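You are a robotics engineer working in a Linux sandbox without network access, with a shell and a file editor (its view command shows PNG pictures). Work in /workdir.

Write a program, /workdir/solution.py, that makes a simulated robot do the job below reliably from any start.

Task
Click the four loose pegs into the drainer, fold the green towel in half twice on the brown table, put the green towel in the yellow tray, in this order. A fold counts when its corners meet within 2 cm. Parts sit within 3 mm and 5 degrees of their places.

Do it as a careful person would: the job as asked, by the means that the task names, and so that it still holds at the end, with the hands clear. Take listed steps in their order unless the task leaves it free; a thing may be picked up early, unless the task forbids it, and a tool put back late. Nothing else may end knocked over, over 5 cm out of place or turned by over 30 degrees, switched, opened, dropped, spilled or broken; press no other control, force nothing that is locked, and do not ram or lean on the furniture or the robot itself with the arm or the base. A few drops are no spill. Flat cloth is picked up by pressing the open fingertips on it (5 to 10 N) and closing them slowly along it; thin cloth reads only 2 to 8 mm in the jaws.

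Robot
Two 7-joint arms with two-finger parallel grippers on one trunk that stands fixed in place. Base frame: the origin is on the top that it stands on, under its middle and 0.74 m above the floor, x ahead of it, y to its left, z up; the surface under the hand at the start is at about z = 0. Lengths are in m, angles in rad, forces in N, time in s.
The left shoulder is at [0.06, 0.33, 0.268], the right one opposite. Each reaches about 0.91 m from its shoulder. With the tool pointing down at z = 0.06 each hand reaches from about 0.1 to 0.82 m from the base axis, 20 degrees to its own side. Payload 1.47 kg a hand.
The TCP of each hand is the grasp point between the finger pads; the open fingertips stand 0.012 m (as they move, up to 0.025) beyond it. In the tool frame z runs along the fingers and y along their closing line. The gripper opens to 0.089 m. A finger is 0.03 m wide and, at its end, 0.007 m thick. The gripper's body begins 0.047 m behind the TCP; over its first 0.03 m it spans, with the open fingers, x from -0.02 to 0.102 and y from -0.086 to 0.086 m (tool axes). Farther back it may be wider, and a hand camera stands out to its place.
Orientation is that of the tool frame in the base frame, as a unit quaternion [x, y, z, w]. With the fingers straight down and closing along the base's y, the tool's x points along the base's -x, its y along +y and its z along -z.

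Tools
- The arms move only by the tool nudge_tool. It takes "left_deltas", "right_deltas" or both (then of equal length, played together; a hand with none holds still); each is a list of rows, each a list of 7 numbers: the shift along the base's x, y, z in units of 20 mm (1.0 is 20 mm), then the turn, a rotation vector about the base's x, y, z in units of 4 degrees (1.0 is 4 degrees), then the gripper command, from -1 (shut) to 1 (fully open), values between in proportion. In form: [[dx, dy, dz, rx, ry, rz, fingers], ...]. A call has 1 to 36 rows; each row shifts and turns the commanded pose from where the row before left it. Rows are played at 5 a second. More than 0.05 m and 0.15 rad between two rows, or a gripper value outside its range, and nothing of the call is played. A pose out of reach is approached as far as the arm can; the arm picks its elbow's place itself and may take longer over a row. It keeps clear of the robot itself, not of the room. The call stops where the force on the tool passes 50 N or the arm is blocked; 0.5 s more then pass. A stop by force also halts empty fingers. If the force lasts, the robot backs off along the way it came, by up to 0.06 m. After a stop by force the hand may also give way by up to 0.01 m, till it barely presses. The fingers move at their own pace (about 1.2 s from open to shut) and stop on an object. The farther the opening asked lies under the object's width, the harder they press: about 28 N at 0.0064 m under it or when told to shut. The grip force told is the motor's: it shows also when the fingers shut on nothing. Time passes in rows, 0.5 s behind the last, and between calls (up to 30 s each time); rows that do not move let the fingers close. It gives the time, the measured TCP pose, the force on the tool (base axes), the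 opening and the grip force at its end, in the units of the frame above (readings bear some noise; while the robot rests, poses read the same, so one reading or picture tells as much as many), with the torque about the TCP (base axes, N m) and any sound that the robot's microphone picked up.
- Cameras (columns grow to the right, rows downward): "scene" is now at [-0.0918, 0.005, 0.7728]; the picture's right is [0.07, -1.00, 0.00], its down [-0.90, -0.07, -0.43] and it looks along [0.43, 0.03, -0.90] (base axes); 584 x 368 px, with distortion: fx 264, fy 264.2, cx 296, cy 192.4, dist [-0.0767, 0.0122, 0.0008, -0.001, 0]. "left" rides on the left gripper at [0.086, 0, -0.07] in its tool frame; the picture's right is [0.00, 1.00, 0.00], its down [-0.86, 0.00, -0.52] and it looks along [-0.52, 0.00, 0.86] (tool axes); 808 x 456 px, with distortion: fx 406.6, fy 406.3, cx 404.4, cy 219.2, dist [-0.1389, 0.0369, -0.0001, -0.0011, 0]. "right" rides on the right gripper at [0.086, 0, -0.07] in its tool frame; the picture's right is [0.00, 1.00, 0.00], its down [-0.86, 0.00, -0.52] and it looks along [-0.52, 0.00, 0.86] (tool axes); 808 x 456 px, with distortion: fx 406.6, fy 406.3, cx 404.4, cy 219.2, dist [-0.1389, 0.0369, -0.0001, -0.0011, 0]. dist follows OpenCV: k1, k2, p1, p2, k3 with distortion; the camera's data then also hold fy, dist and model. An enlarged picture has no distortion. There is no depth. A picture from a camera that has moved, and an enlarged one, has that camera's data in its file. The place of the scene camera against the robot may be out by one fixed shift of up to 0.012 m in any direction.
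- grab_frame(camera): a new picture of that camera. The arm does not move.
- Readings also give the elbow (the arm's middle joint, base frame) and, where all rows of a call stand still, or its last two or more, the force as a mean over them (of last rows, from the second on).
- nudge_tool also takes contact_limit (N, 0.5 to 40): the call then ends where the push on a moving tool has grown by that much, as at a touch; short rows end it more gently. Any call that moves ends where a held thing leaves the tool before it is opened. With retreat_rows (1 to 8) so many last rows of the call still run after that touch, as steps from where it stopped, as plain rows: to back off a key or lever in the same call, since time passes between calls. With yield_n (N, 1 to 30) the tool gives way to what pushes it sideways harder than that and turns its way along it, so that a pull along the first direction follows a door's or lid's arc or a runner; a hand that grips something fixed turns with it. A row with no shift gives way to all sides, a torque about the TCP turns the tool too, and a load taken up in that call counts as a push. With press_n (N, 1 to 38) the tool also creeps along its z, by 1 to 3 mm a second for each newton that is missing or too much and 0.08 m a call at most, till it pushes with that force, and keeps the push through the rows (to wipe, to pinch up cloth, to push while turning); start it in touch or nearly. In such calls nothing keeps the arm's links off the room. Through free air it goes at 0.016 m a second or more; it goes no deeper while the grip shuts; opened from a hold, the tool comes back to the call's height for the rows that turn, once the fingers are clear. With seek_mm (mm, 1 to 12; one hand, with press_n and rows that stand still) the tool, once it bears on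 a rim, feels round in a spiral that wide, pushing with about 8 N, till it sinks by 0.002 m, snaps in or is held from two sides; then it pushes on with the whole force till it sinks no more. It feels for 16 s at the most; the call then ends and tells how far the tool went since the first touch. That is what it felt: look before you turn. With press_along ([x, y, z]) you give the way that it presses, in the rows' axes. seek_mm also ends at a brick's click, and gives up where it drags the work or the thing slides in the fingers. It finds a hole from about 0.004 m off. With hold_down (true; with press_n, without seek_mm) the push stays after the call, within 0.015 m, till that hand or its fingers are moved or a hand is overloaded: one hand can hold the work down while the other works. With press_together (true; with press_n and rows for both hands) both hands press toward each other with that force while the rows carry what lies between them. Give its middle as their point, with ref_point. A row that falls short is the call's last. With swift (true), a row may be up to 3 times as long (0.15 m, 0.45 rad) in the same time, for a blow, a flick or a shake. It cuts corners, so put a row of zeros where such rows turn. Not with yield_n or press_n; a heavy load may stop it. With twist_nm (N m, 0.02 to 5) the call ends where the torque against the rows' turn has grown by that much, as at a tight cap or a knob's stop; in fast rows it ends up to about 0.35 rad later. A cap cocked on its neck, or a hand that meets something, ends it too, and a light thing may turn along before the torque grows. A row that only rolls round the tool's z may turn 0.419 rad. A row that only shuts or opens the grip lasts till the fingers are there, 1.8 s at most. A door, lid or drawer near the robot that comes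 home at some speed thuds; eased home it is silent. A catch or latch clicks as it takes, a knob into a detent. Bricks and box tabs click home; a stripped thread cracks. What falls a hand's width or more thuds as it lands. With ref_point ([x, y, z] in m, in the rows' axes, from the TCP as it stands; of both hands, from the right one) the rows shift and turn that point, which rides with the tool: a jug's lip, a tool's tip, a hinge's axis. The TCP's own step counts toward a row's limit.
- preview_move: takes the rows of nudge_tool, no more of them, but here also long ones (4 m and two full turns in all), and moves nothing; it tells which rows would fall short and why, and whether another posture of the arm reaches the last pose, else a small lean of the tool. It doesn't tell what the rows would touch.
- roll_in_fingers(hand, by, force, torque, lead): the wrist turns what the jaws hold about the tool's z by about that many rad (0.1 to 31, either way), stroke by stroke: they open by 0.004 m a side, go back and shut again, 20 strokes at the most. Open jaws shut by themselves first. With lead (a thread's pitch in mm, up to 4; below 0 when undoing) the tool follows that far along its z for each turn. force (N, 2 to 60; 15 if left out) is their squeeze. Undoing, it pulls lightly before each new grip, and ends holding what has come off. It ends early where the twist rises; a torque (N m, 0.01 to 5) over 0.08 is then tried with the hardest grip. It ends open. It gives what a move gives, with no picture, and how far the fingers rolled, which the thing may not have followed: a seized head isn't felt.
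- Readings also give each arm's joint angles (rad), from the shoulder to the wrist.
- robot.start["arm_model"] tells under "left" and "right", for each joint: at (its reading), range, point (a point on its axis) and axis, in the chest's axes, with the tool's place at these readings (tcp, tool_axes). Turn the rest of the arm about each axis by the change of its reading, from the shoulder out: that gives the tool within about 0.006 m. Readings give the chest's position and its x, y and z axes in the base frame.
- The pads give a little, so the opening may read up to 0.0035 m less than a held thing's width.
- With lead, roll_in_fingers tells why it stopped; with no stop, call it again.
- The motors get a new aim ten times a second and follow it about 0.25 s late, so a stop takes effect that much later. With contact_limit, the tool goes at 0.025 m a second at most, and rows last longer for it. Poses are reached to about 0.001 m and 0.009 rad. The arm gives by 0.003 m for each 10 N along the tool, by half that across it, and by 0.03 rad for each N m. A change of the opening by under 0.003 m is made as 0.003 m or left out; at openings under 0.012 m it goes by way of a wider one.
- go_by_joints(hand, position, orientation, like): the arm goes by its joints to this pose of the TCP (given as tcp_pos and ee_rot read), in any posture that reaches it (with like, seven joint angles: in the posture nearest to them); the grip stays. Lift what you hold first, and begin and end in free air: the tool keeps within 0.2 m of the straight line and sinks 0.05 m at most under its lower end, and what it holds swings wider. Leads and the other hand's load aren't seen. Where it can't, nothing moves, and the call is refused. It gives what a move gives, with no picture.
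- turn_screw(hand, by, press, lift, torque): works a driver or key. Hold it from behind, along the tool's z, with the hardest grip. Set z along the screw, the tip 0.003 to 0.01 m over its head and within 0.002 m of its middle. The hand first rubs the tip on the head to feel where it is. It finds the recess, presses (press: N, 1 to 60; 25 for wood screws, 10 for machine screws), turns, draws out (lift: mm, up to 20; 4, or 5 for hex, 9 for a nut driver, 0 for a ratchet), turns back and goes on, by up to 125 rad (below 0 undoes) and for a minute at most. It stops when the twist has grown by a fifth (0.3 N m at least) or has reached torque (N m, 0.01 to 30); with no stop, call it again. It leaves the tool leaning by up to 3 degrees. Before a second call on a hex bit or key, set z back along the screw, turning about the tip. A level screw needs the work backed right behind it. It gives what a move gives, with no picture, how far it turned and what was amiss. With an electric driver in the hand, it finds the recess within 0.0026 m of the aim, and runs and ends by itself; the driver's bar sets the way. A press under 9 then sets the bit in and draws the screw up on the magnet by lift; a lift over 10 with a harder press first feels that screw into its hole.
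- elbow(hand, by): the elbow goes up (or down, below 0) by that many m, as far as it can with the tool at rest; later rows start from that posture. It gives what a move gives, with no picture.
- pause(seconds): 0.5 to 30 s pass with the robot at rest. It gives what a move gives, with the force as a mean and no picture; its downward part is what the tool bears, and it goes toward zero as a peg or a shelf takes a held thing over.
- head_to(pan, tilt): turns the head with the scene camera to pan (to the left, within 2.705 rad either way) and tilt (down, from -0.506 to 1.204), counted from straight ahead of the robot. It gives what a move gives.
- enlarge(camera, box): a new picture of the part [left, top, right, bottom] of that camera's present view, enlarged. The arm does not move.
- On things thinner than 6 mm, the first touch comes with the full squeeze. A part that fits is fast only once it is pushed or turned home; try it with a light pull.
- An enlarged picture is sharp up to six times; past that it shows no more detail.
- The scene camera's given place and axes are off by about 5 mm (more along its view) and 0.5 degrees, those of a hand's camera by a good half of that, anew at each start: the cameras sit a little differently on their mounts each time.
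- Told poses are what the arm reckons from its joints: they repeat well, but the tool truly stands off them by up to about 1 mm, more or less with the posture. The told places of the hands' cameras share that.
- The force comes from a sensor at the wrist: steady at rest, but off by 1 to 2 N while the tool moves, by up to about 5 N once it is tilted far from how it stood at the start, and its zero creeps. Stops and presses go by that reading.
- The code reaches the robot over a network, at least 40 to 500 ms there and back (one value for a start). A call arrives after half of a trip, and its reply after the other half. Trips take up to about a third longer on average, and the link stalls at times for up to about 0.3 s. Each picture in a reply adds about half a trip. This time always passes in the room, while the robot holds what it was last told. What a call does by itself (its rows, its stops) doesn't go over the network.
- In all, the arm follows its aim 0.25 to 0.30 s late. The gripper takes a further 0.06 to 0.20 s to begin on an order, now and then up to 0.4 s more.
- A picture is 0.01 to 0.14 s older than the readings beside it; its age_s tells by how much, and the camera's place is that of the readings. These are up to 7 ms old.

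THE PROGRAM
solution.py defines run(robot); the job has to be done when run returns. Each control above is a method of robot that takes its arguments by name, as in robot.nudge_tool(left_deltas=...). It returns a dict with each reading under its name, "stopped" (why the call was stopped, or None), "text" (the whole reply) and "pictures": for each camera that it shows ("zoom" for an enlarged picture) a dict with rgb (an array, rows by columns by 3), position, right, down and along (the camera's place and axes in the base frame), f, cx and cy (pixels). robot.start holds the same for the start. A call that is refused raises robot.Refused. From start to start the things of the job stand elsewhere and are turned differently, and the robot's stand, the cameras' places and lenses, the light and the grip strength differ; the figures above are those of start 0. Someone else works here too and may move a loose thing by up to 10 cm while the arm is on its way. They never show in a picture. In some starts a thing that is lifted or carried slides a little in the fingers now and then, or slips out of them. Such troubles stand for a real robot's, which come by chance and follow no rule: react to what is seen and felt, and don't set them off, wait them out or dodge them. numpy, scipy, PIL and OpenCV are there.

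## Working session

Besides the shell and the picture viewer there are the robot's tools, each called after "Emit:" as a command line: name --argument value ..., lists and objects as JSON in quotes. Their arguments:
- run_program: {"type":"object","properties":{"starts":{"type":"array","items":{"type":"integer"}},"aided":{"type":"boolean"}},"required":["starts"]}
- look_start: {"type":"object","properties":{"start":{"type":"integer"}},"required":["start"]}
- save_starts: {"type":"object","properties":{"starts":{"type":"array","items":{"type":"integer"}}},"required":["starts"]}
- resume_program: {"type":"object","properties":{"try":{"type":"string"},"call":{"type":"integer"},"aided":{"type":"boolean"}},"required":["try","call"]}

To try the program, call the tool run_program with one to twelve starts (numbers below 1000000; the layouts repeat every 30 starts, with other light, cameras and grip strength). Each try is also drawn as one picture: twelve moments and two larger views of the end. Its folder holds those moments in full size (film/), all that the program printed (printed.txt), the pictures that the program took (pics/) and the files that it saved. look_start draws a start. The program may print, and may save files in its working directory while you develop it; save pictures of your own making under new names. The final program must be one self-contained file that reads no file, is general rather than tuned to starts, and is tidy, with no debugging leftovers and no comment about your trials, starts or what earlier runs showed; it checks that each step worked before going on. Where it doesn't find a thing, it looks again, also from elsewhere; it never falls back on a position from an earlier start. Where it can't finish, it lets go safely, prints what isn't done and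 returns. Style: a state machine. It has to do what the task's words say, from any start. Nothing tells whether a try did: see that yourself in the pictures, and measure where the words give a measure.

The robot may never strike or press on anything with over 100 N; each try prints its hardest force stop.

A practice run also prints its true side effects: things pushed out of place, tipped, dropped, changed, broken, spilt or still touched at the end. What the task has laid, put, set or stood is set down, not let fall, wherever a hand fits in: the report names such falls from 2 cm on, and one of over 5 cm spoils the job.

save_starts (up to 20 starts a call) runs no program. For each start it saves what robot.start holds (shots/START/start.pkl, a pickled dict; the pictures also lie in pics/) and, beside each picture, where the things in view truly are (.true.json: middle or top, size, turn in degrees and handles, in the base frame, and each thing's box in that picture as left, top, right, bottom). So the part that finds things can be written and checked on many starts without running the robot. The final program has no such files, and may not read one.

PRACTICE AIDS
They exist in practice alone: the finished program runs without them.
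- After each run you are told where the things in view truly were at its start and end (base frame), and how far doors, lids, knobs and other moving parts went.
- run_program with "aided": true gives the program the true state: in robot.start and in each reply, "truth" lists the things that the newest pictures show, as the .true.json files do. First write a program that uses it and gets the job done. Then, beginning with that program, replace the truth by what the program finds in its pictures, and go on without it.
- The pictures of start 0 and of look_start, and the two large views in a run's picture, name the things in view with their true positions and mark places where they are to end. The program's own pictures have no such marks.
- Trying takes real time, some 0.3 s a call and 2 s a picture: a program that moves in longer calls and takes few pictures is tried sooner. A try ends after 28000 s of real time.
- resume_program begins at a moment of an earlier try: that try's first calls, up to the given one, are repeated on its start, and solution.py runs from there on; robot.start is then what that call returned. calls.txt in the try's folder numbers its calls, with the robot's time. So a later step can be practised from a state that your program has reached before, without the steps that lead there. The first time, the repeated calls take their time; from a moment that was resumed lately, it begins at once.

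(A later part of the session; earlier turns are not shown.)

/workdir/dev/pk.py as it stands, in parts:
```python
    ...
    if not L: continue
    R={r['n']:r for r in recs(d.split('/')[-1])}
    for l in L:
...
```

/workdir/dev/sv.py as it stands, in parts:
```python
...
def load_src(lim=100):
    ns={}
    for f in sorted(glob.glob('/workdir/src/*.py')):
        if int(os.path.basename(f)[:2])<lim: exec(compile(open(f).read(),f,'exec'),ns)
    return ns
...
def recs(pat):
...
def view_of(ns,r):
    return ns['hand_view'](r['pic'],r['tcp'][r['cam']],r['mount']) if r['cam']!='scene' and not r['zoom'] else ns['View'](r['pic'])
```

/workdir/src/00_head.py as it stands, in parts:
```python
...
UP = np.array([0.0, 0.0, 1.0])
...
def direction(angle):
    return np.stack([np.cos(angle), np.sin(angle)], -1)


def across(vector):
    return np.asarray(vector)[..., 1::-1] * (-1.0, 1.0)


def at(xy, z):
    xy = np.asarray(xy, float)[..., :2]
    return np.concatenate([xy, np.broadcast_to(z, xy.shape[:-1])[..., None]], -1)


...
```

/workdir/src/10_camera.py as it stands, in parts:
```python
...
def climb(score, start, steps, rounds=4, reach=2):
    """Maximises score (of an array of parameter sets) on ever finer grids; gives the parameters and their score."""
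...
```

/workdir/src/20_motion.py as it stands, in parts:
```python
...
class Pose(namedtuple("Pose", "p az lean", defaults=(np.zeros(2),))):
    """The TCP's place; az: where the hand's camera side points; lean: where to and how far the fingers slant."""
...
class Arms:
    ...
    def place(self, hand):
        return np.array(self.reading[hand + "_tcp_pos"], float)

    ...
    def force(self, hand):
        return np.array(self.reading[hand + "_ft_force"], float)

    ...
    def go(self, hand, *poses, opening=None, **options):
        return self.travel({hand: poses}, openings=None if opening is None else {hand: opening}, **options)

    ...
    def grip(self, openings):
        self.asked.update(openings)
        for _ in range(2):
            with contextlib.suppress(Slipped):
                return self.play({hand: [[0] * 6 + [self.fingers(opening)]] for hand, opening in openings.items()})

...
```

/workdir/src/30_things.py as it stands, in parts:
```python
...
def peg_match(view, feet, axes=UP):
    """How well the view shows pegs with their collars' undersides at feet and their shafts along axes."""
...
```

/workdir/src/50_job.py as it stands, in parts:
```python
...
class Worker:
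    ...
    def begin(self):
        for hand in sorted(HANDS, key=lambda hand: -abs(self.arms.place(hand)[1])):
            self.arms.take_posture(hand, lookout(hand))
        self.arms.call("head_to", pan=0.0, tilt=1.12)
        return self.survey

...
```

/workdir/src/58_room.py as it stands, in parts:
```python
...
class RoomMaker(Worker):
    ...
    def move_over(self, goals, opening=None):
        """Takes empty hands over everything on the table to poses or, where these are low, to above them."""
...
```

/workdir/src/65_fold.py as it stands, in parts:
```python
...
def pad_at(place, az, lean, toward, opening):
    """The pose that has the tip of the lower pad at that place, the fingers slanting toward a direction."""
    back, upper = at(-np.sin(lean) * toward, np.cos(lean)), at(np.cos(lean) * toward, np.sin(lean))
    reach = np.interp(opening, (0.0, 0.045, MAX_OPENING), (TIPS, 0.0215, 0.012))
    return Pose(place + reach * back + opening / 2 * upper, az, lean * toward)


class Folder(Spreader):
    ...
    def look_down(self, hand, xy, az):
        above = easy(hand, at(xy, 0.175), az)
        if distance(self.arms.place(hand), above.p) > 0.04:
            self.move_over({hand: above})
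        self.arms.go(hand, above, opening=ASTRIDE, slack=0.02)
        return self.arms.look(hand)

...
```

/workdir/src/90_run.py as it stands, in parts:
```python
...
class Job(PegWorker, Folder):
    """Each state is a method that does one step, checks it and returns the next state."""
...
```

```bash
cd /workdir/dev && sed -i "s/R={r\['n'\]:r for r in recs(d.split('\/')\[-1\])}/R=recs(d.split('\/')[-1])/" pk.py && PYTHONPATH=.:$PYTHONPATH python pk.py 066 067 069; cat ../src/10_camera.py | sed -n 1,110p
```

```text
# ---------------------------------------------------------------- cameras
CAMERA_PLACE = np.array([0.086, 0.0, -0.07])
CAMERA_AXES = np.array([[0.0, 1.0, 0.0], [-0.8564, 0.0, -0.5163], [-0.5163, 0.0, 0.8564]])
MOUNT_SPREAD = np.array([0.0016, 0.0016, 0.004, 0.004, 0.004, 0.004])
# Edges of a fully open finger as its camera sees them (tool axes), with the number of points taken on each.
FINGER_EDGES = (((0.015, 0.0521, -0.002), (0.015, 0.0521, 0.0087), 8),
                ((0.015, 0.0511, 0.0107), (0.015, 0.0481, 0.0107), 4),
                ((0.011, 0.0445, 0.0105), (-0.011, 0.0445, 0.0105), 10),
                ((-0.0145, 0.0445, 0.0065), (-0.0145, 0.0445, -0.016), 10))


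class View:
    """A picture with its camera's geometry; shift and turn (base axes) correct the told place and axes."""

    def __init__(self, picture, shift=0.0, turn=np.eye(3)):
        self.rgb = np.ascontiguousarray(picture["rgb"], np.uint8)
        self.shift, self.turn = shift, turn
        self.axes = np.array([picture[key] for key in ("right", "down", "along")], float) @ turn.T
        self.position = np.array(picture["position"], float) + shift
        self.focal = np.array([picture["f"], picture.get("fy", picture["f"])], float)
        self.centre = np.array([picture["cx"], picture["cy"]], float)
        self.dist = np.array(picture.get("dist", np.zeros(5)), float)
        self.size = np.array(self.rgb.shape[1::-1])

    def _distort(self, xy):
        k1, k2, p1, p2, k3 = self.dist
        x, y = xy[..., 0], xy[..., 1]
        r2 = np.minimum(x * x + y * y, 3.0)
        gain = 1 + r2 * (k1 + r2 * (k2 + r2 * k3))
        return np.stack([x * gain + 2 * p1 * x * y + p2 * (r2 + 2 * x * x),
                         y * gain + p1 * (r2 + 2 * y * y) + 2 * p2 * x * y], -1)

    def project_local(self, local):
        depth = np.maximum(local[..., 2:], 1e-4)
        return self._distort(local[..., :2] / depth) * self.focal + self.centre

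    def project(self, points):
        return self.project_local((np.asarray(points, float) - self.position) @ self.axes.T)

    def rays(self, pixels):
        seen = (np.asarray(pixels, float) - self.centre) / self.focal
        xy = seen.copy()
        for _ in range(12):
            xy += seen - self._distort(xy)
        return np.concatenate([xy, np.ones_like(xy[..., :1])], -1) @ self.axes

    def on_level(self, pixels, z=0.0):
        """Where the pixels' rays meet the level z, as x and y."""
        rays = self.rays(pixels)
        return self.position[:2] + rays[..., :2] * (z - self.position[2]) / np.minimum(rays[..., 2:], -1e-3)

    def shows(self, pixels, margin=0.0):
        return np.all((pixels >= margin) & (pixels <= self.size - 1 - margin), -1)

    def sample(self, image, points, outside=0.0):
        return sample(image, self.project(points), outside)

    @cached_property
    def colours(self):
        """Red, green and blue, lightly smoothed."""
        return cv2.split(cv2.GaussianBlur(self.rgb.astype(np.float32), (0, 0), 0.8))

    @cached_property
    def edge_tensor(self):
        tones = [16 * np.sqrt(plane + 4) for plane in self.colours]
        du = [cv2.Sobel(plane, -1, 1, 0, scale=0.125) for plane in tones]
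        dv = [cv2.Sobel(plane, -1, 0, 1, scale=0.125) for plane in tones]
        return cv2.merge([sum(a * b for a, b in zip(*pair)) for pair in ((du, du), (du, dv), (dv, dv))])

    def edge_match(self, points, tangents):
        """From -1 to 1 for each point of an outline: how well the picture shows an edge that runs its way."""
        pixels = self.project(points)
        run = self.project(points + 1e-3 * tangents) - pixels
        u, v = np.moveaxis(run / (np.linalg.norm(run, axis=-1, keepdims=True) + 1e-9), -1, 0)
        uu, uv, vv = np.moveaxis(sample(self.edge_tensor, pixels), -1, 0)
        along = np.maximum(uu * u * u + 2 * uv * u * v + vv * v * v, 0)
        over, along = np.sqrt(np.maximum(uu + vv - along, 0)), np.sqrt(along)
        return (over - along) / (over + along + 7.0)


def hand_view(picture, tcp, mount):
    """A hand camera's picture, tied to the TCP's reading; mount corrects the camera in its own axes."""
    told = View(picture)
    place = tcp + (CAMERA_AXES @ CAMERA_PLACE + mount[:3]) @ told.axes
    return View(picture, place - told.position, Rotation.from_rotvec(mount[3:] @ told.axes).as_matrix())


def find_mount(view):
    """How a hand's camera truly sits, from the outline of its open fingers; None if that is not clear."""
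    starts, ways, sides = (np.array(part) for part in zip(*[
        ((np.add(a, share * np.subtract(b, a))) * (1, side, 1), np.subtract(b, a) * (1, side, 1), side)
        for side in (-1, 1) for a, b, count in FINGER_EDGES for share in np.linspace(0, 1, count)]))

    def project(points, scaled):
        mount = scaled * MOUNT_SPREAD
        local = (points - CAMERA_PLACE) @ CAMERA_AXES.T - mount[:3]
        return view.project_local(local @ Rotation.from_rotvec(mount[3:]).as_matrix())

    pixels = project(starts, np.zeros(6))
    tangents = project(starts + 0.01 * ways, np.zeros(6)) - pixels
    normals = tangents[:, ::-1] * (-1, 1) * (sides / np.linalg.norm(tangents, axis=1))[:, None]
    grey = cv2.GaussianBlur(view.rgb.mean(2).astype(np.float32), (0, 0), 1.0)

    def rise(image, places):
        return sample(image, places + normals) - sample(image, places - normals)

    shifts = np.array(list(itertools.product(range(-30, 31), repeat=2)))[:, None]
    votes = np.clip(rise(np.log(grey + 25), pixels + shifts), -0.1, 0.15)
    for side in (-1, 1):
        pixels[sides == side] += shifts[votes[:, sides == side].sum(1).argmax(), 0]
```

View /workdir/view/a.png

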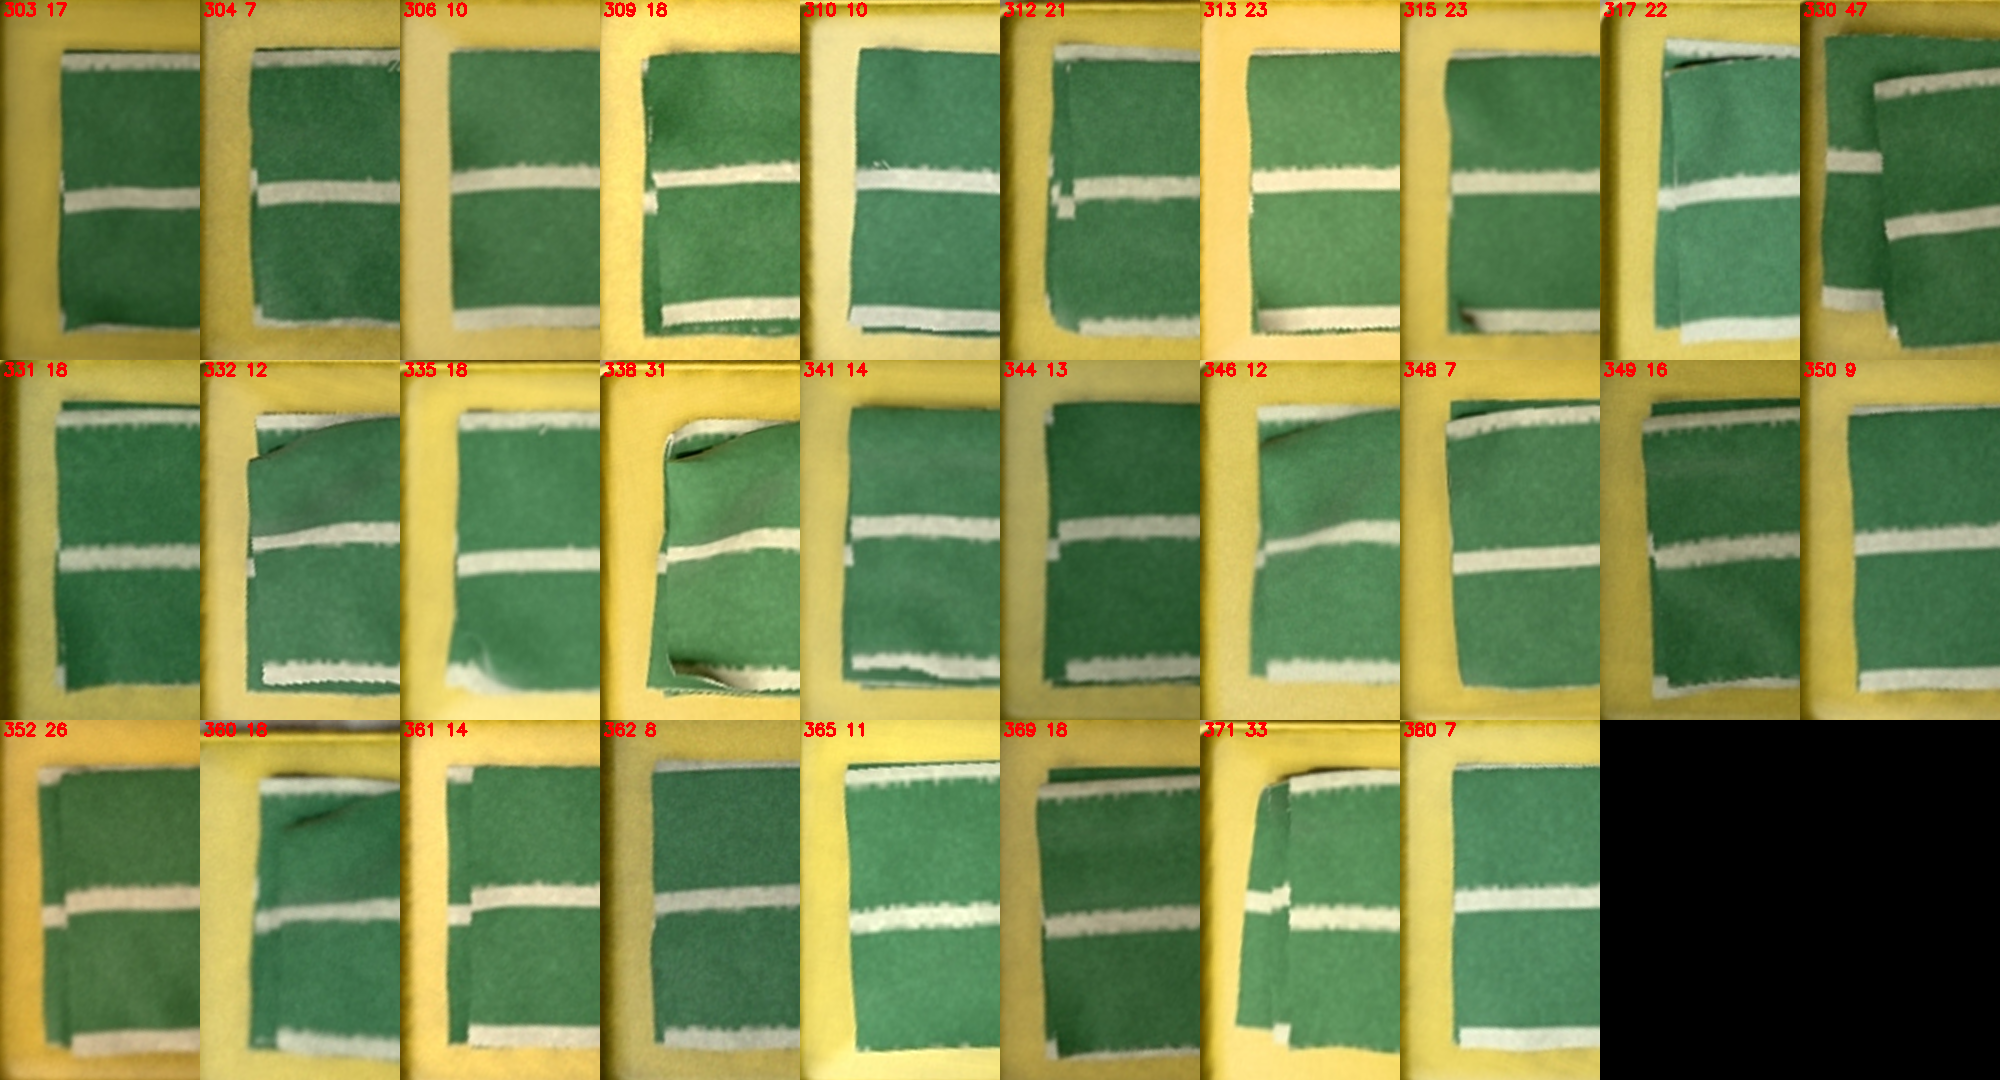

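```bash
cd /workdir && cat dev/x_cloth.py dev/c.sh dev/res.py dev/build.py; cat > dev/x_lean.py <<'E'
def run(robot):
    job=Job(robot); arms=job.arms; job.begin(); hand='left'; toward=np.array([0.0,-1.0]); az=0.0
    def el(tag): print(tag,np.round(arms.place(hand),3),np.round(arms.reading['left_elbow'],3),np.round(arms.reading['left_joint angles'],2))
    try:
        job.look_down(hand,np.array([0.31,0.12]),0.0); el('look')
        job.move_over({hand:Pose(np.array([0.35,0.33,0.24]),az)}); el('pre')
        for x,y,z,lean,w in((0.343,0.19,0.08,47,.036),(0.343,0.15,0.05,47,.036),(0.343,0.15,0.055,62,.003),(0.343,0.32,0.11,35,.003),(0.343,0.2,0.17,11,.003),(0.343,0.05,0.12,-20,.003),(0.343,0.0,0.1,-45,.003)):
            arms.go(hand,pad_at(np.array([x,y,z]),az,np.radians(lean),toward,w),opening=w,step=0.02); el(f'pad {lean}')
        job.move_over({hand:Pose(np.array([0.37,0.33,0.24]),az)}); el('pre')
        for x,y,z,lean,w in((0.36,0.19,0.08,47,.036),(0.36,0.15,0.055,62,.003),(0.36,0.25,0.04,40,.003),(0.36,0.32,0.03,30,.003),(0.36,0.355,0.08,15,.028)):
            arms.go(hand,pad_at(np.array([x,y,z]),az,np.radians(lean),toward,w),opening=w,step=0.02); el(f'pad {lean}')
        for lean in(55,62,70):
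            for w in(0.003,0.02,0.036):
                arms.go(hand,pad_at(np.array([0.4,0.17,0.06]),az,np.radians(lean),toward,w),opening=w,step=0.03); arms.grip({hand:w})
                t=arms.go(hand,pad_at(np.array([0.4,0.17,0.004]),az,np.radians(lean),toward,w),contact_limit=3,slack=0.02)
                print('lean',lean,'w',w,t,'tip z',round(arms.place(hand)[2]-pad_at(np.array([0.4,0.17,0.0]),az,np.radians(lean),toward,w).p[2],4),np.round(arms.force(hand),1),np.round(arms.reading['left_torque'],2))
        el('end')
    except Setback as e: print('setback',e); el('at')
E
python dev/build.py dev/rec.py dev/x_lean.py
```

```text
import time as _tm, traceback, base64; _t0=_tm.time()
RESUME=None; FORCE_REGRIP=False; P=dict(); TIME_LIMIT=640; STOP_AT=()
def _plain(v): return ('Box',tuple(v)) if isinstance(v,Box) else ('State',v.__name__) if callable(v) else v
class Dev(Job):
    def trace(self,state):
        note('state',state.__name__,int(_tm.time()-_t0))
        d={k:_plain(v) for k,v in self.__dict__.items() if k not in('arms','head_view')}
        with open('states.pkl','ab') as f: _pk.dump(dict(call=_n[2],state=state.__name__,job=d,mount=self.arms.mount,asked=dict(self.arms.asked)),f)
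        if state.__name__ in('put_down','clear_peg_hand'): self.arms.look('scene'); note_truth(self.arms)
        if state.__name__=='next_peg': P['deaf']=False
        if state.__name__ in STOP_AT: raise SystemExit
    def restore(self):
        s=_pk.loads(base64.b64decode(RESUME[min(RESUME,key=lambda t:abs(t-self.arms.reading['t']))])); _n[2]=s['call']
        self.__dict__.update({k:Box(*v[1]) if isinstance(v,tuple) and v[0]=='Box' else getattr(self,v[1]) if isinstance(v,tuple) and v[0]=='State' else v for k,v in s['job'].items()})
        self.arms.mount,self.arms.asked=s['mount'],s['asked']
        self.arms.call('pause',seconds=.5); self.head_view=self.arms.look('scene'); return getattr(self,s['state'])
DEAF=0.0
def run(robot):
    rng=np.random.default_rng(int(robot.start['pictures']['scene']['rgb'].sum()) if not RESUME else 0); P['deaf']=rng.random()<DEAF
    j=Dev(robot)
    try: j.work(j.restore() if RESUME else j.begin)
    except SystemExit: pass
    except Exception: note(traceback.format_exc())
cd /workdir; python dev/build.py dev/rec.py dev/x_cloth.py $X; python dev/res.py $R >/dev/null; [ -n "$1" ] && echo "$1" >> solution.py; python -m py_compile solution.py
# res.py RUN_startS:STATE[:k] ... : appends the job's states to solution.py (picked by the robot's time); prints the calls to resume from
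import sys,pickle,base64,re
R={}
for a in sys.argv[1:]:
    run,state,*k=a.split(':'); S=[]
    with open(f'/workdir/runs/{run}/states.pkl','rb') as f:
        while True:
            try: S.append(pickle.load(f))
            except EOFError: break
    s=[s for s in S if s['state']==state][int(k[0]) if k else -1]
    t=[int(m[1]) for l in open(f'/workdir/runs/{run}/log.txt') for m in [re.match(rf'c{s["call"]} t(\d+) ',l)] if m][-1]
    R[t]=base64.b64encode(pickle.dumps(s)); print(run,'call',s['call'],'t',t)
open('/workdir/solution.py','a').write(f'\nRESUME={R!r}\n')
import glob,sys,os
# build.py [extra files...] : concatenates src/*.py (+ extras) into solution.py ; --only N keeps files with prefix < N
args=sys.argv[1:]; lim=100; out='/workdir/solution.py'
if args and args[0]=='--only': lim=int(args[1]); args=args[2:]
if args and args[0]=='--out': out=args[1]; args=args[2:]
fs=[f for f in sorted(glob.glob('/workdir/src/*.py')) if int(os.path.basename(f)[:2])<lim]+args
open(out,'w').write('\n\n'.join(open(f).read().rstrip('\n')+'\n' for f in fs))
```

Emit:
run_program --starts '[8]'

```text
start 8: the program ran to its end; ended at 79 s after 40 calls; force stops 1, the hardest at 50 N; side effects: none; picture: runs/070_start8/film.png
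truly, at the start (base frame, m): drainer peg middle [0.408, -0.569, 0.061], turned 83.0 degrees; drainer peg middle [0.358, -0.562, 0.061], turned 83.0 degrees; drainer peg middle [0.414, -0.519, 0.061], turned 83.0 degrees; drainer peg middle [0.365, -0.513, 0.061], turned 83.0 degrees; green towel middle [0.254, -0.255, 0.021], its own corners [[0.357, -0.202, 0.001], [0.262, -0.198, 0.001], [0.147, -0.242, 0.001], [0.205, -0.242, 0.038]], 19% lying open; brown table top [0.115, -0.27, 0.0], turned -90.0 degrees; yellow tray top [0.248, 0.058, 0.004], turned -93.0 degrees; glassware drainer middle [0.175, -0.555, 0.064], turned 90.0 degrees; peg block middle [0.386, -0.541, 0.01], turned 83.0 degrees; yellow tray middle [0.248, 0.058, 0.011], turned 87.0 degrees
truly, at the end (base frame, m): drainer peg middle [0.408, -0.569, 0.061], turned 83.0 degrees; drainer peg middle [0.358, -0.562, 0.061], turned 83.0 degrees; drainer peg middle [0.414, -0.519, 0.061], turned 83.0 degrees; drainer peg middle [0.365, -0.513, 0.061], turned 83.0 degrees; green towel middle [0.254, -0.255, 0.021], its own corners [[0.357, -0.202, 0.001], [0.262, -0.198, 0.001], [0.147, -0.242, 0.001], [0.205, -0.242, 0.038]], 19% lying open; brown table top [0.115, -0.27, 0.0], turned -90.0 degrees; yellow tray top [0.248, 0.058, 0.004], turned -93.0 degrees; yellow tray middle [0.248, 0.058, 0.011], turned 87.0 degrees
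look [0.311 0.12  0.176] [0.001 0.374 0.556] [ 0.66 -0.43  0.03  2.61  0.02  0.96  0.68]
pre [0.35 0.33 0.24] [-0.074  0.33   0.534] [ 0.   -0.64 -0.    2.57  0.    1.22 -0.  ]
pad 47 [0.344 0.194 0.107] [0.042 0.362 0.563] [ 0.42 -0.26 -0.43  2.82  1.02  0.87 -0.81]
pad 47 [0.343 0.153 0.078] [0.083 0.338 0.565] [ 0.53 -0.11 -0.37  2.79  1.28  0.81 -0.93]
pad 62 [0.343 0.172 0.068] [0.149 0.32  0.552] [ 0.4   0.14 -0.5   2.72  1.35  1.19 -1.26]
pad 35 [0.343 0.333 0.131] [0.004 0.363 0.558] [ 0.11 -0.36 -0.52  2.72  0.46  1.02 -0.66]
pad 11 [0.344 0.203 0.194] [-0.054  0.351  0.542] [ 0.22 -0.58  0.08  2.68  0.27  0.99  0.15]
pad -20 [0.342 0.04  0.142] [0.129 0.277 0.553] [ 0.29  0.13  0.64  2.14 -0.31  1.2   1.09]
pad -45 [ 0.343 -0.018  0.117] [0.218 0.171 0.464] [ 0.67  0.7   0.55  1.54 -0.58  1.78  1.36]
pre [0.369 0.331 0.24 ] [-0.053  0.33   0.543] [ 0.   -0.56  0.    2.52 -0.    1.19  0.  ]
pad 47 [0.361 0.194 0.108] [0.061 0.351 0.565] [ 0.37 -0.19 -0.38  2.75  1.04  0.91 -0.83]
pad 62 [0.36  0.171 0.068] [0.158 0.319 0.549] [ 0.34  0.17 -0.43  2.68  1.36  1.2  -1.25]
pad 40 [0.36  0.265 0.06 ] [0.1   0.343 0.563] [ 0.31 -0.04 -0.49  2.73  0.95  0.87 -0.96]
pad 30 [0.36  0.331 0.052] [0.091 0.349 0.563] [ 0.24 -0.07 -0.52  2.72  0.71  0.77 -0.87]
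pad 15 [0.36  0.347 0.106] [0.008 0.358 0.56 ] [ 0.16 -0.35 -0.38  2.77  0.19  0.77 -0.34]
lean 55 w 0.003 True tip z 0.0064 [-0.1 -0.3  2.1] [ 0.08  0.03 -0.02]
lean 55 w 0.02 True tip z 0.0076 [0.7 0.2 1.5] [ 0.07  0.01 -0.01]
lean 55 w 0.036 True tip z 0.0077 [0.2 0.4 2. ] [ 0.1   0.04 -0.02]
lean 62 w 0.003 True tip z 0.0161 [-0.6  0.1  1.6] [0.17 0.01 0.07]
lean 62 w 0.02 True tip z 0.014 [-0.1  0.3  1.9] [0.17 0.05 0.01]
setback stopped in row 2 (left hand): the force on the tool passed its limit at 50 N (the readings are from after the stop); the commanded pose is now the measured one
at [0.401 0.182 0.038] [0.213 0.308 0.523] [ 0.27  0.38 -0.38  2.5   1.38  1.25 -1.28]
```

```bash
cd /workdir && sed -n 125,164p src/10_camera.py; sed -n '/def socket_match/,$p;/^PEG_/p;/^SOCKET/p' src/30_things.py | head -130; grep -n "^def \|^[A-Z_, ]* = " src/30_things.py; grep -h " tap " runs/06[3-9]*/log.txt | awk '{print $5}' | tr -d '[]' | awk -F, '{printf "%.0f\n",$3*1000}' | sort -n | uniq -c
```

```text
    flat = np.clip(pixels, -1e4, 1e4).reshape(-1, 2).astype(np.float32)
    count = len(flat)
    flat = np.resize(flat, (-(-count // 1024), 1024, 2))
    values = cv2.remap(image, flat, None, cv2.INTER_LINEAR, borderValue=(outside,) * 4)
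    return values.reshape((-1,) + image.shape[2:])[:count].reshape(pixels.shape[:-1] + image.shape[2:])


class Grid:
    """A map of part of the table: columns run along x, rows along y."""

    def __init__(self, low, high, step):
        self.low, self.step = np.array(low, float), step
        counts = np.ceil((np.array(high) - self.low) / step).astype(int) + 1
        self.xy = self.low + step * np.stack(np.meshgrid(np.arange(counts[0]), np.arange(counts[1])), -1)
        self.shape = self.xy.shape[:2]

    def level(self, z):
        return np.concatenate([self.xy, np.full(self.shape + (1,), z)], -1)

    def cell(self, xy):
        return (np.asarray(xy, float) - self.low) / self.step

    def place(self, cell):
        return self.low + self.step * np.asarray(cell, float)


def climb(score, start, steps, rounds=4, reach=2):
    """Maximises score (of an array of parameter sets) on ever finer grids; gives the parameters and their score."""
    best, steps = np.array(start, float), np.array(steps, float)
    for _ in range(rounds):
        trials = best + steps * np.array(list(itertools.product(range(-reach, reach + 1), repeat=len(best))))
        scores = score(trials)
        best, steps, reach = trials[scores.argmax()], steps / 2, min(reach, 2)
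    return best, float(scores.max())


def peaks(values, radius, count):
    """Cells (column, row) of the highest local maxima of a map."""
    rows, columns = np.nonzero((values == ndimage.maximum_filter(values, 2 * radius + 1)) & (values > 0))
    return np.stack([columns, rows], 1)[np.argsort(-values[rows, columns])[:count]]
SOCKETS = np.array([(x, y) for x in (-0.056, 0.0, 0.056) for y in (-0.0288, 0.0288)])
SOCKET_RIM, SOCKET_RADIUS = 0.0315, 0.0095
PEG_LENGTH, COLLAR_RADIUS = 0.095, 0.009
2:TABLE_SIZE = np.array([0.69, 1.29])
3:TRAY_SIZE, TRAY_RIM, TRAY_FLOOR = np.array([0.26, 0.20]), 0.022, 0.004
4:PLATE_SIZE, PLATE_TOP, RACK_SIZE = np.array([0.17, 0.115]), 0.012, np.array([0.135, 0.08])
5:SOCKETS = np.array([(x, y) for x in (-0.056, 0.0, 0.056) for y in (-0.0288, 0.0288)])
6:SOCKET_RIM, SOCKET_RADIUS = 0.0315, 0.0095
7:BLOCK_SIZE, BLOCK_TOP = np.array([0.09, 0.09]), 0.02
8:SLOTS = np.array(list(itertools.product((-0.025, 0.025), repeat=2)))
9:PEG_LENGTH, COLLAR_RADIUS = 0.095, 0.009
10:ROOM = ((-0.15, -0.95), (0.72, 0.95))
28:def placed(poses, points, tangents):
34:def box_outline(size, z, count):
41:def ring_outline(radius, z, count=12):
46:def joined(outlines):
50:def outline_score(views, outline):
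54:def blueness(view):
59:def yellowness(view):
65:def evidence(views, measure, grid, z):
69:def best_match(values, grid, pattern, yaws):
81:def woodness(view):
86:def find_table(views):
99:def find_tray(views, table):
113:def socket_outline(middle=(0.0, 0.0)):
119:def find_drainer(views, table):
134:def fit_drainer(views, near):
141:def fit_socket(view, near):
147:def peg_match(view, feet, axes=UP):
165:def fit_peg(views, near, z, reach=0.004):
171:def find_block(view, table, drainer, last_seen):
201:def socket_freeness(views, middle):
      1 1
      1 3
      1 4
     10 5
     87 6
     42 7
      2 8
      2 14
```

```bash
cd /workdir && sed -n 141,204p src/30_things.py; cat > dev/held.py <<'E'
import sys,glob,numpy as np,cv2
from sv import *
S=load_src(); globals().update({k:S[k] for k in('peg_match','climb','UP','direction','across','fit_socket','at')})
for run in sys.argv[1:]:
  for d in sorted(glob.glob(f'/workdir/runs/{run}*')):
    L=open(d+'/log.txt').readlines(); R=recs(d.split('/')[-1]); out=''
    for k,l in enumerate(L):
        p=l.split()
        if len(p)>4 and p[3]=='socket':
            r=R[int(p[2][1:])]; v=view_of(S,r); tcp=r['tcp'][r['cam']]; az=r['pose'][r['cam']][1]; fw=at(direction(az),0.); sd=at(across(direction(az)),0.)
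            (h,a),sc=climb(lambda t:peg_match(v,tcp-t[:,:1]*UP+t[:,1:]*sd),(0.095,0),(0.001,0.001),3,6)
            (f,b),s2=climb(lambda t:peg_match(v,tcp-0.092*UP+t[:,:1]*fw+t[:,1:]*sd,S['unit'](0.092*UP-t[:,:1]*fw-t[:,1:]*sd)),(0,0),(0.001,0.001),3,6)
            tap=[x for x in L[k:k+4] if ' tap ' in x][0].split()[4]
            out+=' | h%.1f a%+.1f %.2f f%+.1f b%+.1f %.2f z%2.0f'%(h*1e3,a*1e3,sc,f*1e3,b*1e3,s2,eval(tap)[2]*1e3)
    print(d[-3:],out)
E
cd dev; PYTHONPATH=.:$PYTHONPATH python held.py 069
```

```text
def fit_socket(view, near):
    """The middle of an empty socket that lies within a few mm of near, and how well it shows."""
    score = outline_score([view], socket_outline())
    return climb(lambda xy: score(at(xy, 0.0)), near, (0.0006, 0.0006), 3, 8)


def peg_match(view, feet, axes=UP):
    """How well the view shows pegs with their collars' undersides at feet and their shafts along axes."""
    feet, axes = (part[..., None, :] for part in np.broadcast_arrays(feet, axes))
    side = unit(np.cross(axes, view.position - feet))
    front = np.cross(side, axes)

    def arc(height, radius, half, count):
        angles = np.radians(np.linspace(-half, half, count))[:, None]
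        return (feet + height * axes + radius * (np.cos(angles) * front + np.sin(angles) * side),
                np.cos(angles) * side - np.sin(angles) * front)

    heights = np.linspace(0.018, 0.088, 7)[:, None]
    shaft = [(feet + heights * axes + sign * (0.0066 - 0.009 * heights) * side, axes + 0 * heights) for sign in (-1, 1)]
    parts = shaft + [arc(PEG_LENGTH - 0.001, -0.0056, 105, 8), arc(0.004, COLLAR_RADIUS, 100, 6),
                     arc(0.0, COLLAR_RADIUS, 60, 4)]
    return view.edge_match(*joined(parts)).mean(-1)


def fit_peg(views, near, z, reach=0.004):
    """The place of an upright peg with its collar at height z, within reach of near, and how well it shows."""
    return climb(lambda xy: np.mean([peg_match(view, at(xy, z)) for view in views], 0), near,
                 (0.0008, 0.0008), 3, int(reach / 0.0008))


def find_block(view, table, drainer, last_seen):
    """The peg block, the pegs in it (the clearest first) and how well it shows.

    Bright peg tops lead to it, and so do its slots where it was last seen, if it was."""
    grid = Grid(*ROOM, 0.0015)
    top = view.sample(np.log(view.colours[2] + 20), grid.level(BLOCK_TOP + PEG_LENGTH), np.nan)
    spots = np.nan_to_num(cv2.GaussianBlur(top, (0, 0), 2) - cv2.GaussianBlur(top, (0, 0), 4.5))
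    spots *= (table.outside(grid.xy) < 0) & (drainer.outside(grid.xy) > 0.01)
    leads = [*grid.place(peaks(spots, 5, 60)), *(last_seen.place(SLOTS) if last_seen else ())]
    leads = sorted((fit_peg([view], xy, BLOCK_TOP, 0.003) for xy in leads), key=lambda lead: -lead[1])[:8]
    if not leads:
        return None, [], 0.0
    rim = outline_score([view], box_outline(BLOCK_SIZE, BLOCK_TOP, 10))
    hole, hole_run = ring_outline(0.0058, 0.0)

    def slots(poses):
        places = placed(poses, at(SLOTS, BLOCK_TOP), at(SLOTS, 0.0))[0]
        return peg_match(view, places), view.edge_match(places[..., None, :] + hole, hole_run).mean(-1)

    def score(poses):
        return 0.4 * rim(poses) + 0.6 * np.maximum(*slots(poses)).mean(-1)

    yaws = np.radians(np.arange(0, 360, 2.0))
    trials = np.concatenate([at(xy - np.linalg.norm(SLOTS[0]) * direction(yaws + np.pi / 4), yaws) for xy, _ in leads])
    pose, quality = climb(score, trials[score(trials).argmax()], (0.001, 0.001, 0.02), 3)
    block = Box(pose[:2], pose[2], BLOCK_SIZE)
    filled, empty = (part[0] for part in slots(pose[None]))
    return block, [block.place(SLOTS[k]) for k in np.argsort(-filled) if filled[k] > max(empty[k], 0.15)], quality


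def socket_freeness(views, middle):
    """From 0 to 1: how much of a socket's blue rim, which a peg's collar would cover, the best view shows."""
    rim = ring_outline(0.0055, SOCKET_RIM)[0] + at(middle, 0.0)
    return max(view.sample(blueness(view), rim).mean() for view in views)
360  | h92.0 a-0.2 0.44 f-0.2 b-0.2 0.42 z 6 | h92.8 a+0.0 0.39 f+0.5 b+0.5 0.35 z 6 | h92.8 a-0.2 0.36 f+1.5 b-0.2 0.35 z 5 | h91.8 a-0.2 0.40 f-0.5 b+0.0 0.38 z 6
361  | h92.5 a+0.0 0.47 f+0.5 b+0.0 0.43 z 6 | h91.0 a-0.2 0.45 f-1.0 b-0.5 0.44 z 6 | h91.2 a-0.2 0.42 f-1.0 b-1.0 0.42 z 6 | h91.8 a+0.0 0.50 f+0.0 b-0.2 0.49 z 6
362  | h91.8 a-0.2 0.44 f-0.5 b+0.0 0.44 z 8 | h91.5 a-0.2 0.46 f-0.2 b-0.2 0.42 z 6 | h91.5 a-0.5 0.42 f-2.5 b-1.0 0.43 z 6 | h92.0 a+0.0 0.40 f+0.5 b-0.2 0.41 z 7
363  | h92.5 a-0.2 0.45 f+0.8 b-0.2 0.42 z 6 | h92.0 a+0.0 0.44 f-2.5 b+0.8 0.46 z 6 | h92.5 a+0.0 0.45 f+0.2 b+0.2 0.42 z 7 | h93.8 a+0.5 0.46 f+1.0 b+0.8 0.30 z 6
364  | h92.2 a+0.5 0.31 f+0.2 b+0.8 0.36 z 6 | h91.8 a+0.0 0.37 f-0.2 b+0.2 0.38 z 6 | h93.2 a+0.2 0.32 f+1.8 b+0.2 0.33 z 6 | h94.2 a+0.0 0.34 f-2.3 b+0.2 0.30 z 7
365  | h94.8 a+0.0 0.38 f+1.2 b+0.2 0.32 z 7 | h92.0 a+0.0 0.43 f-0.2 b+0.0 0.44 z 7 | h92.5 a-0.2 0.44 f+0.5 b+0.0 0.40 z 7 | h94.0 a+0.5 0.41 f+1.5 b+0.8 0.31 z 7
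367  | h91.8 a-0.2 0.32 f-1.5 b-1.0 0.40 z14 | h92.2 a+0.0 0.37 f-3.3 b+0.2 0.38 z 6 | h92.0 a+0.0 0.45 f+0.0 b+0.0 0.45 z 5 | h92.0 a+0.0 0.36 f-3.8 b-0.5 0.40 z 6
368  | h91.2 a+0.0 0.43 f+0.2 b+0.5 0.35 z 6 | h91.2 a+0.2 0.39 f+0.5 b+0.8 0.35 z 6 | h92.0 a+0.5 0.46 f+0.2 b+0.8 0.47 z 7 | h92.2 a+0.0 0.46 f+0.5 b+0.0 0.46 z 6
369  | h91.5 a+0.0 0.45 f-0.5 b+0.0 0.40 z 6 | h92.0 a+0.0 0.40 f+0.5 b-0.2 0.42 z 6 | h93.0 a+0.2 0.45 f+0.5 b+0.2 0.38 z 6 | h92.0 a-0.5 0.38 f+0.8 b-0.8 0.39 z 5
371  | h91.2 a+0.2 0.44 f-0.8 b+0.0 0.40 z 6 | h91.5 a+0.2 0.46 f-2.8 b-0.2 0.46 z 6 | h92.0 a+0.0 0.43 f-0.8 b+0.0 0.44 z 6 | h91.8 a+0.0 0.41 f-3.3 b-0.5 0.42 z 6
376  | h92.2 a+0.2 0.46 f+0.0 b+0.2 0.46 z 6 | h92.0 a+0.0 0.48 f+0.0 b-0.2 0.48 z 7 | h92.8 a+0.2 0.45 f+1.0 b+0.0 0.43 z 6 | h91.0 a+0.0 0.41 f-1.0 b-0.5 0.36 z 6
380  | h91.8 a-0.2 0.41 f+0.5 b-0.8 0.42 z 7 | h92.8 a+0.0 0.49 f+1.0 b+0.0 0.44 z 6 | h91.5 a+0.0 0.43 f-0.5 b+0.5 0.45 z 7 | h91.2 a+0.2 0.40 f-0.8 b+0.5 0.41 z 6
```

```bash
cd /workdir && grep -l "press 23" runs/06[3-9]*/log.txt; cat > dev/endz.py <<'E'
import re,glob,sys,numpy as np
for run in sys.argv[1:]:
  for f in sorted(glob.glob(f'/workdir/runs/{run}*/log.txt')):
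    st=None; T=[]; o=None
    for l in open(f):
        p=l.split()
        if len(p)<5: continue
        if p[3]=='state':
            if st=='fold_twice' and p[4]=='carry':
                s=1 if hand=='left' else -1; A=np.argsort(-s*T[0][:,1])[:2]; B=[k for k in range(4) if k not in A]
                print(f.split('/')[-2][9:],'o %.1f'%(o*1e3),'z',(T[0][A,2]*1e3).round(),'corner over',((T[0][A,1]-end[1])*s*1e3+o*1e3).round(),'in grip',((T[1][A,1]-tcp[1])*s*1e3).round(),((T[1][A,2]-tcp[2])*1e3).round(),'ex %.0f'%(ex*1e3),'top short %.1f'%((T[-1][A,1].mean()-T[-1][B,1].mean())*s*1e3))
            st=p[4]; T=[]; o=None; hand=None
        if st=='fold_twice':
            if p[3]=='TRUTH':
                T.append(np.array(eval(p[4])))
                if len(T)==2: tcp=eval(p[-2 if hand=='left' else -1].strip('()'))
            if p[3]=='overhang': o=float(p[4])
            if p[3]=='excess': ex=float(p[4])
            if p[3]=='end' and p[4] in('left','right') and not hand: hand=p[4]; end=eval(p[5])
E
python dev/endz.py 066 067 069
```

```text
runs/063_start210/log.txt
runs/065_start270/log.txt
runs/069_start367/log.txt
300 o 11.5 z [26. 27.] corner over [14. 12.] in grip [-6. -7.] [-16. -16.] ex -8 top short -0.5
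303 o 19.0 z [26. 14.] corner over [20. 20.] in grip [  1. -21.] [ -2. -25.] ex 1 top short -5.0
304 o 18.0 z [24. 28.] corner over [21. 19.] in grip [-4. -6.] [-8. -5.] ex -8 top short 0.5
306 o 14.0 z [27. 36.] corner over [17.  9.] in grip [ -5. -20.] [-11.  -3.] ex -1 top short -3.0
307 o 17.5 z [17. 20.] corner over [16. 15.] in grip [ 0. -2.] [-14. -13.] ex 3 top short -22.0
309 o 18.5 z [14. 23.] corner over [16.  6.] in grip [-0. -7.] [-17. -23.] ex -0 top short 5.0
310 o 15.0 z [19. 26.] corner over [16. 14.] in grip [-3. -7.] [-11. -11.] ex 0 top short -8.0
312 o 14.0 z [29. 44.] corner over [14.  5.] in grip [-12. -24.] [-10.   1.] ex -8 top short 0.5
313 o 12.0 z [26. 23.] corner over [15. 14.] in grip [-4. -4.] [-17. -18.] ex -7 top short 4.0
315 o 14.0 z [28. 18.] corner over [15. 14.] in grip [-5. -5.] [-14. -23.] ex -7 top short 3.5
317 o 11.5 z [19. 23.] corner over [15. 14.] in grip [-3. -5.] [-14. -17.] ex -2 top short 5.0
330 o 15.0 z [22. 38.] corner over [21. 11.] in grip [-13. -28.] [-17. -13.] ex 0 top short 8.5
331 o 12.0 z [20. 33.] corner over [15. 13.] in grip [-6. -8.] [-15.  -9.] ex -4 top short 2.5
332 o 14.5 z [33. 28.] corner over [17. 10.] in grip [ -6. -10.] [ -7. -15.] ex -1 top short -6.5
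335 o 12.0 z [45. 45.] corner over [7. 4.] in grip [-18. -23.] [-3. -8.] ex -5 top short -5.0
338 o 18.5 z [37. 27.] corner over [20.  6.] in grip [ -1. -17.] [  0. -17.] ex -4 top short -6.0
341 o 14.5 z [35. 28.] corner over [18. 14.] in grip [-6. -9.] [ -4. -10.] ex -3 top short -8.0
344 o 18.5 z [20. 28.] corner over [22. 21.] in grip [-9. -9.] [-11.  -4.] ex -2 top short -2.5
346 o 19.0 z [26. 22.] corner over [21. 17.] in grip [-9. -6.] [  2. -13.] ex 1 top short -5.0
348 o 11.0 z [31. 34.] corner over [12.  8.] in grip [ -6. -10.] [-15. -12.] ex -1 top short -3.5
349 o 14.5 z [31. 23.] corner over [16. 14.] in grip [-8. -7.] [-11. -14.] ex 2 top short -4.0
350 o 14.0 z [27. 29.] corner over [16. 15.] in grip [-4. -5.] [-13. -11.] ex -2 top short -2.0
352 o 17.0 z [22. 31.] corner over [17. 15.] in grip [-8. -7.] [-16. -14.] ex -4 top short 8.5
360 o 12.0 z [35. 37.] corner over [11. 10.] in grip [-14. -20.] [-16. -11.] ex -2 top short 1.0
361 o 18.0 z [17. 23.] corner over [26. 18.] in grip [ 0. -6.] [-16. -15.] ex 3 top short 1.5
362 o 9.5 z [35. 37.] corner over [10.  9.] in grip [-12. -22.] [-14.  -4.] ex -3 top short -2.0
364 o 9.5 z [40. 35.] corner over [9. 7.] in grip [-11. -13.] [ -5. -10.] ex -2 top short -14.5
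365 o 12.5 z [28. 31.] corner over [18. 13.] in grip [ 2. -3.] [-17. -13.] ex 1 top short -0.5
369 o 12.0 z [35. 23.] corner over [14. 14.] in grip [-9. -5.] [ -5. -17.] ex -2 top short -4.5
371 o 15.0 z [21. 14.] corner over [16. 14.] in grip [-8. -6.] [-10. -15.] ex 3 top short 0.5
376 o 14.5 z [23. 24.] corner over [16. 14.] in grip [-4. -5.] [-13. -13.] ex -0 top short -4.5
380 o 11.5 z [34. 35.] corner over [15. 14.] in grip [-3. -7.] [-13.  -8.] ex -6 top short -5.5
```

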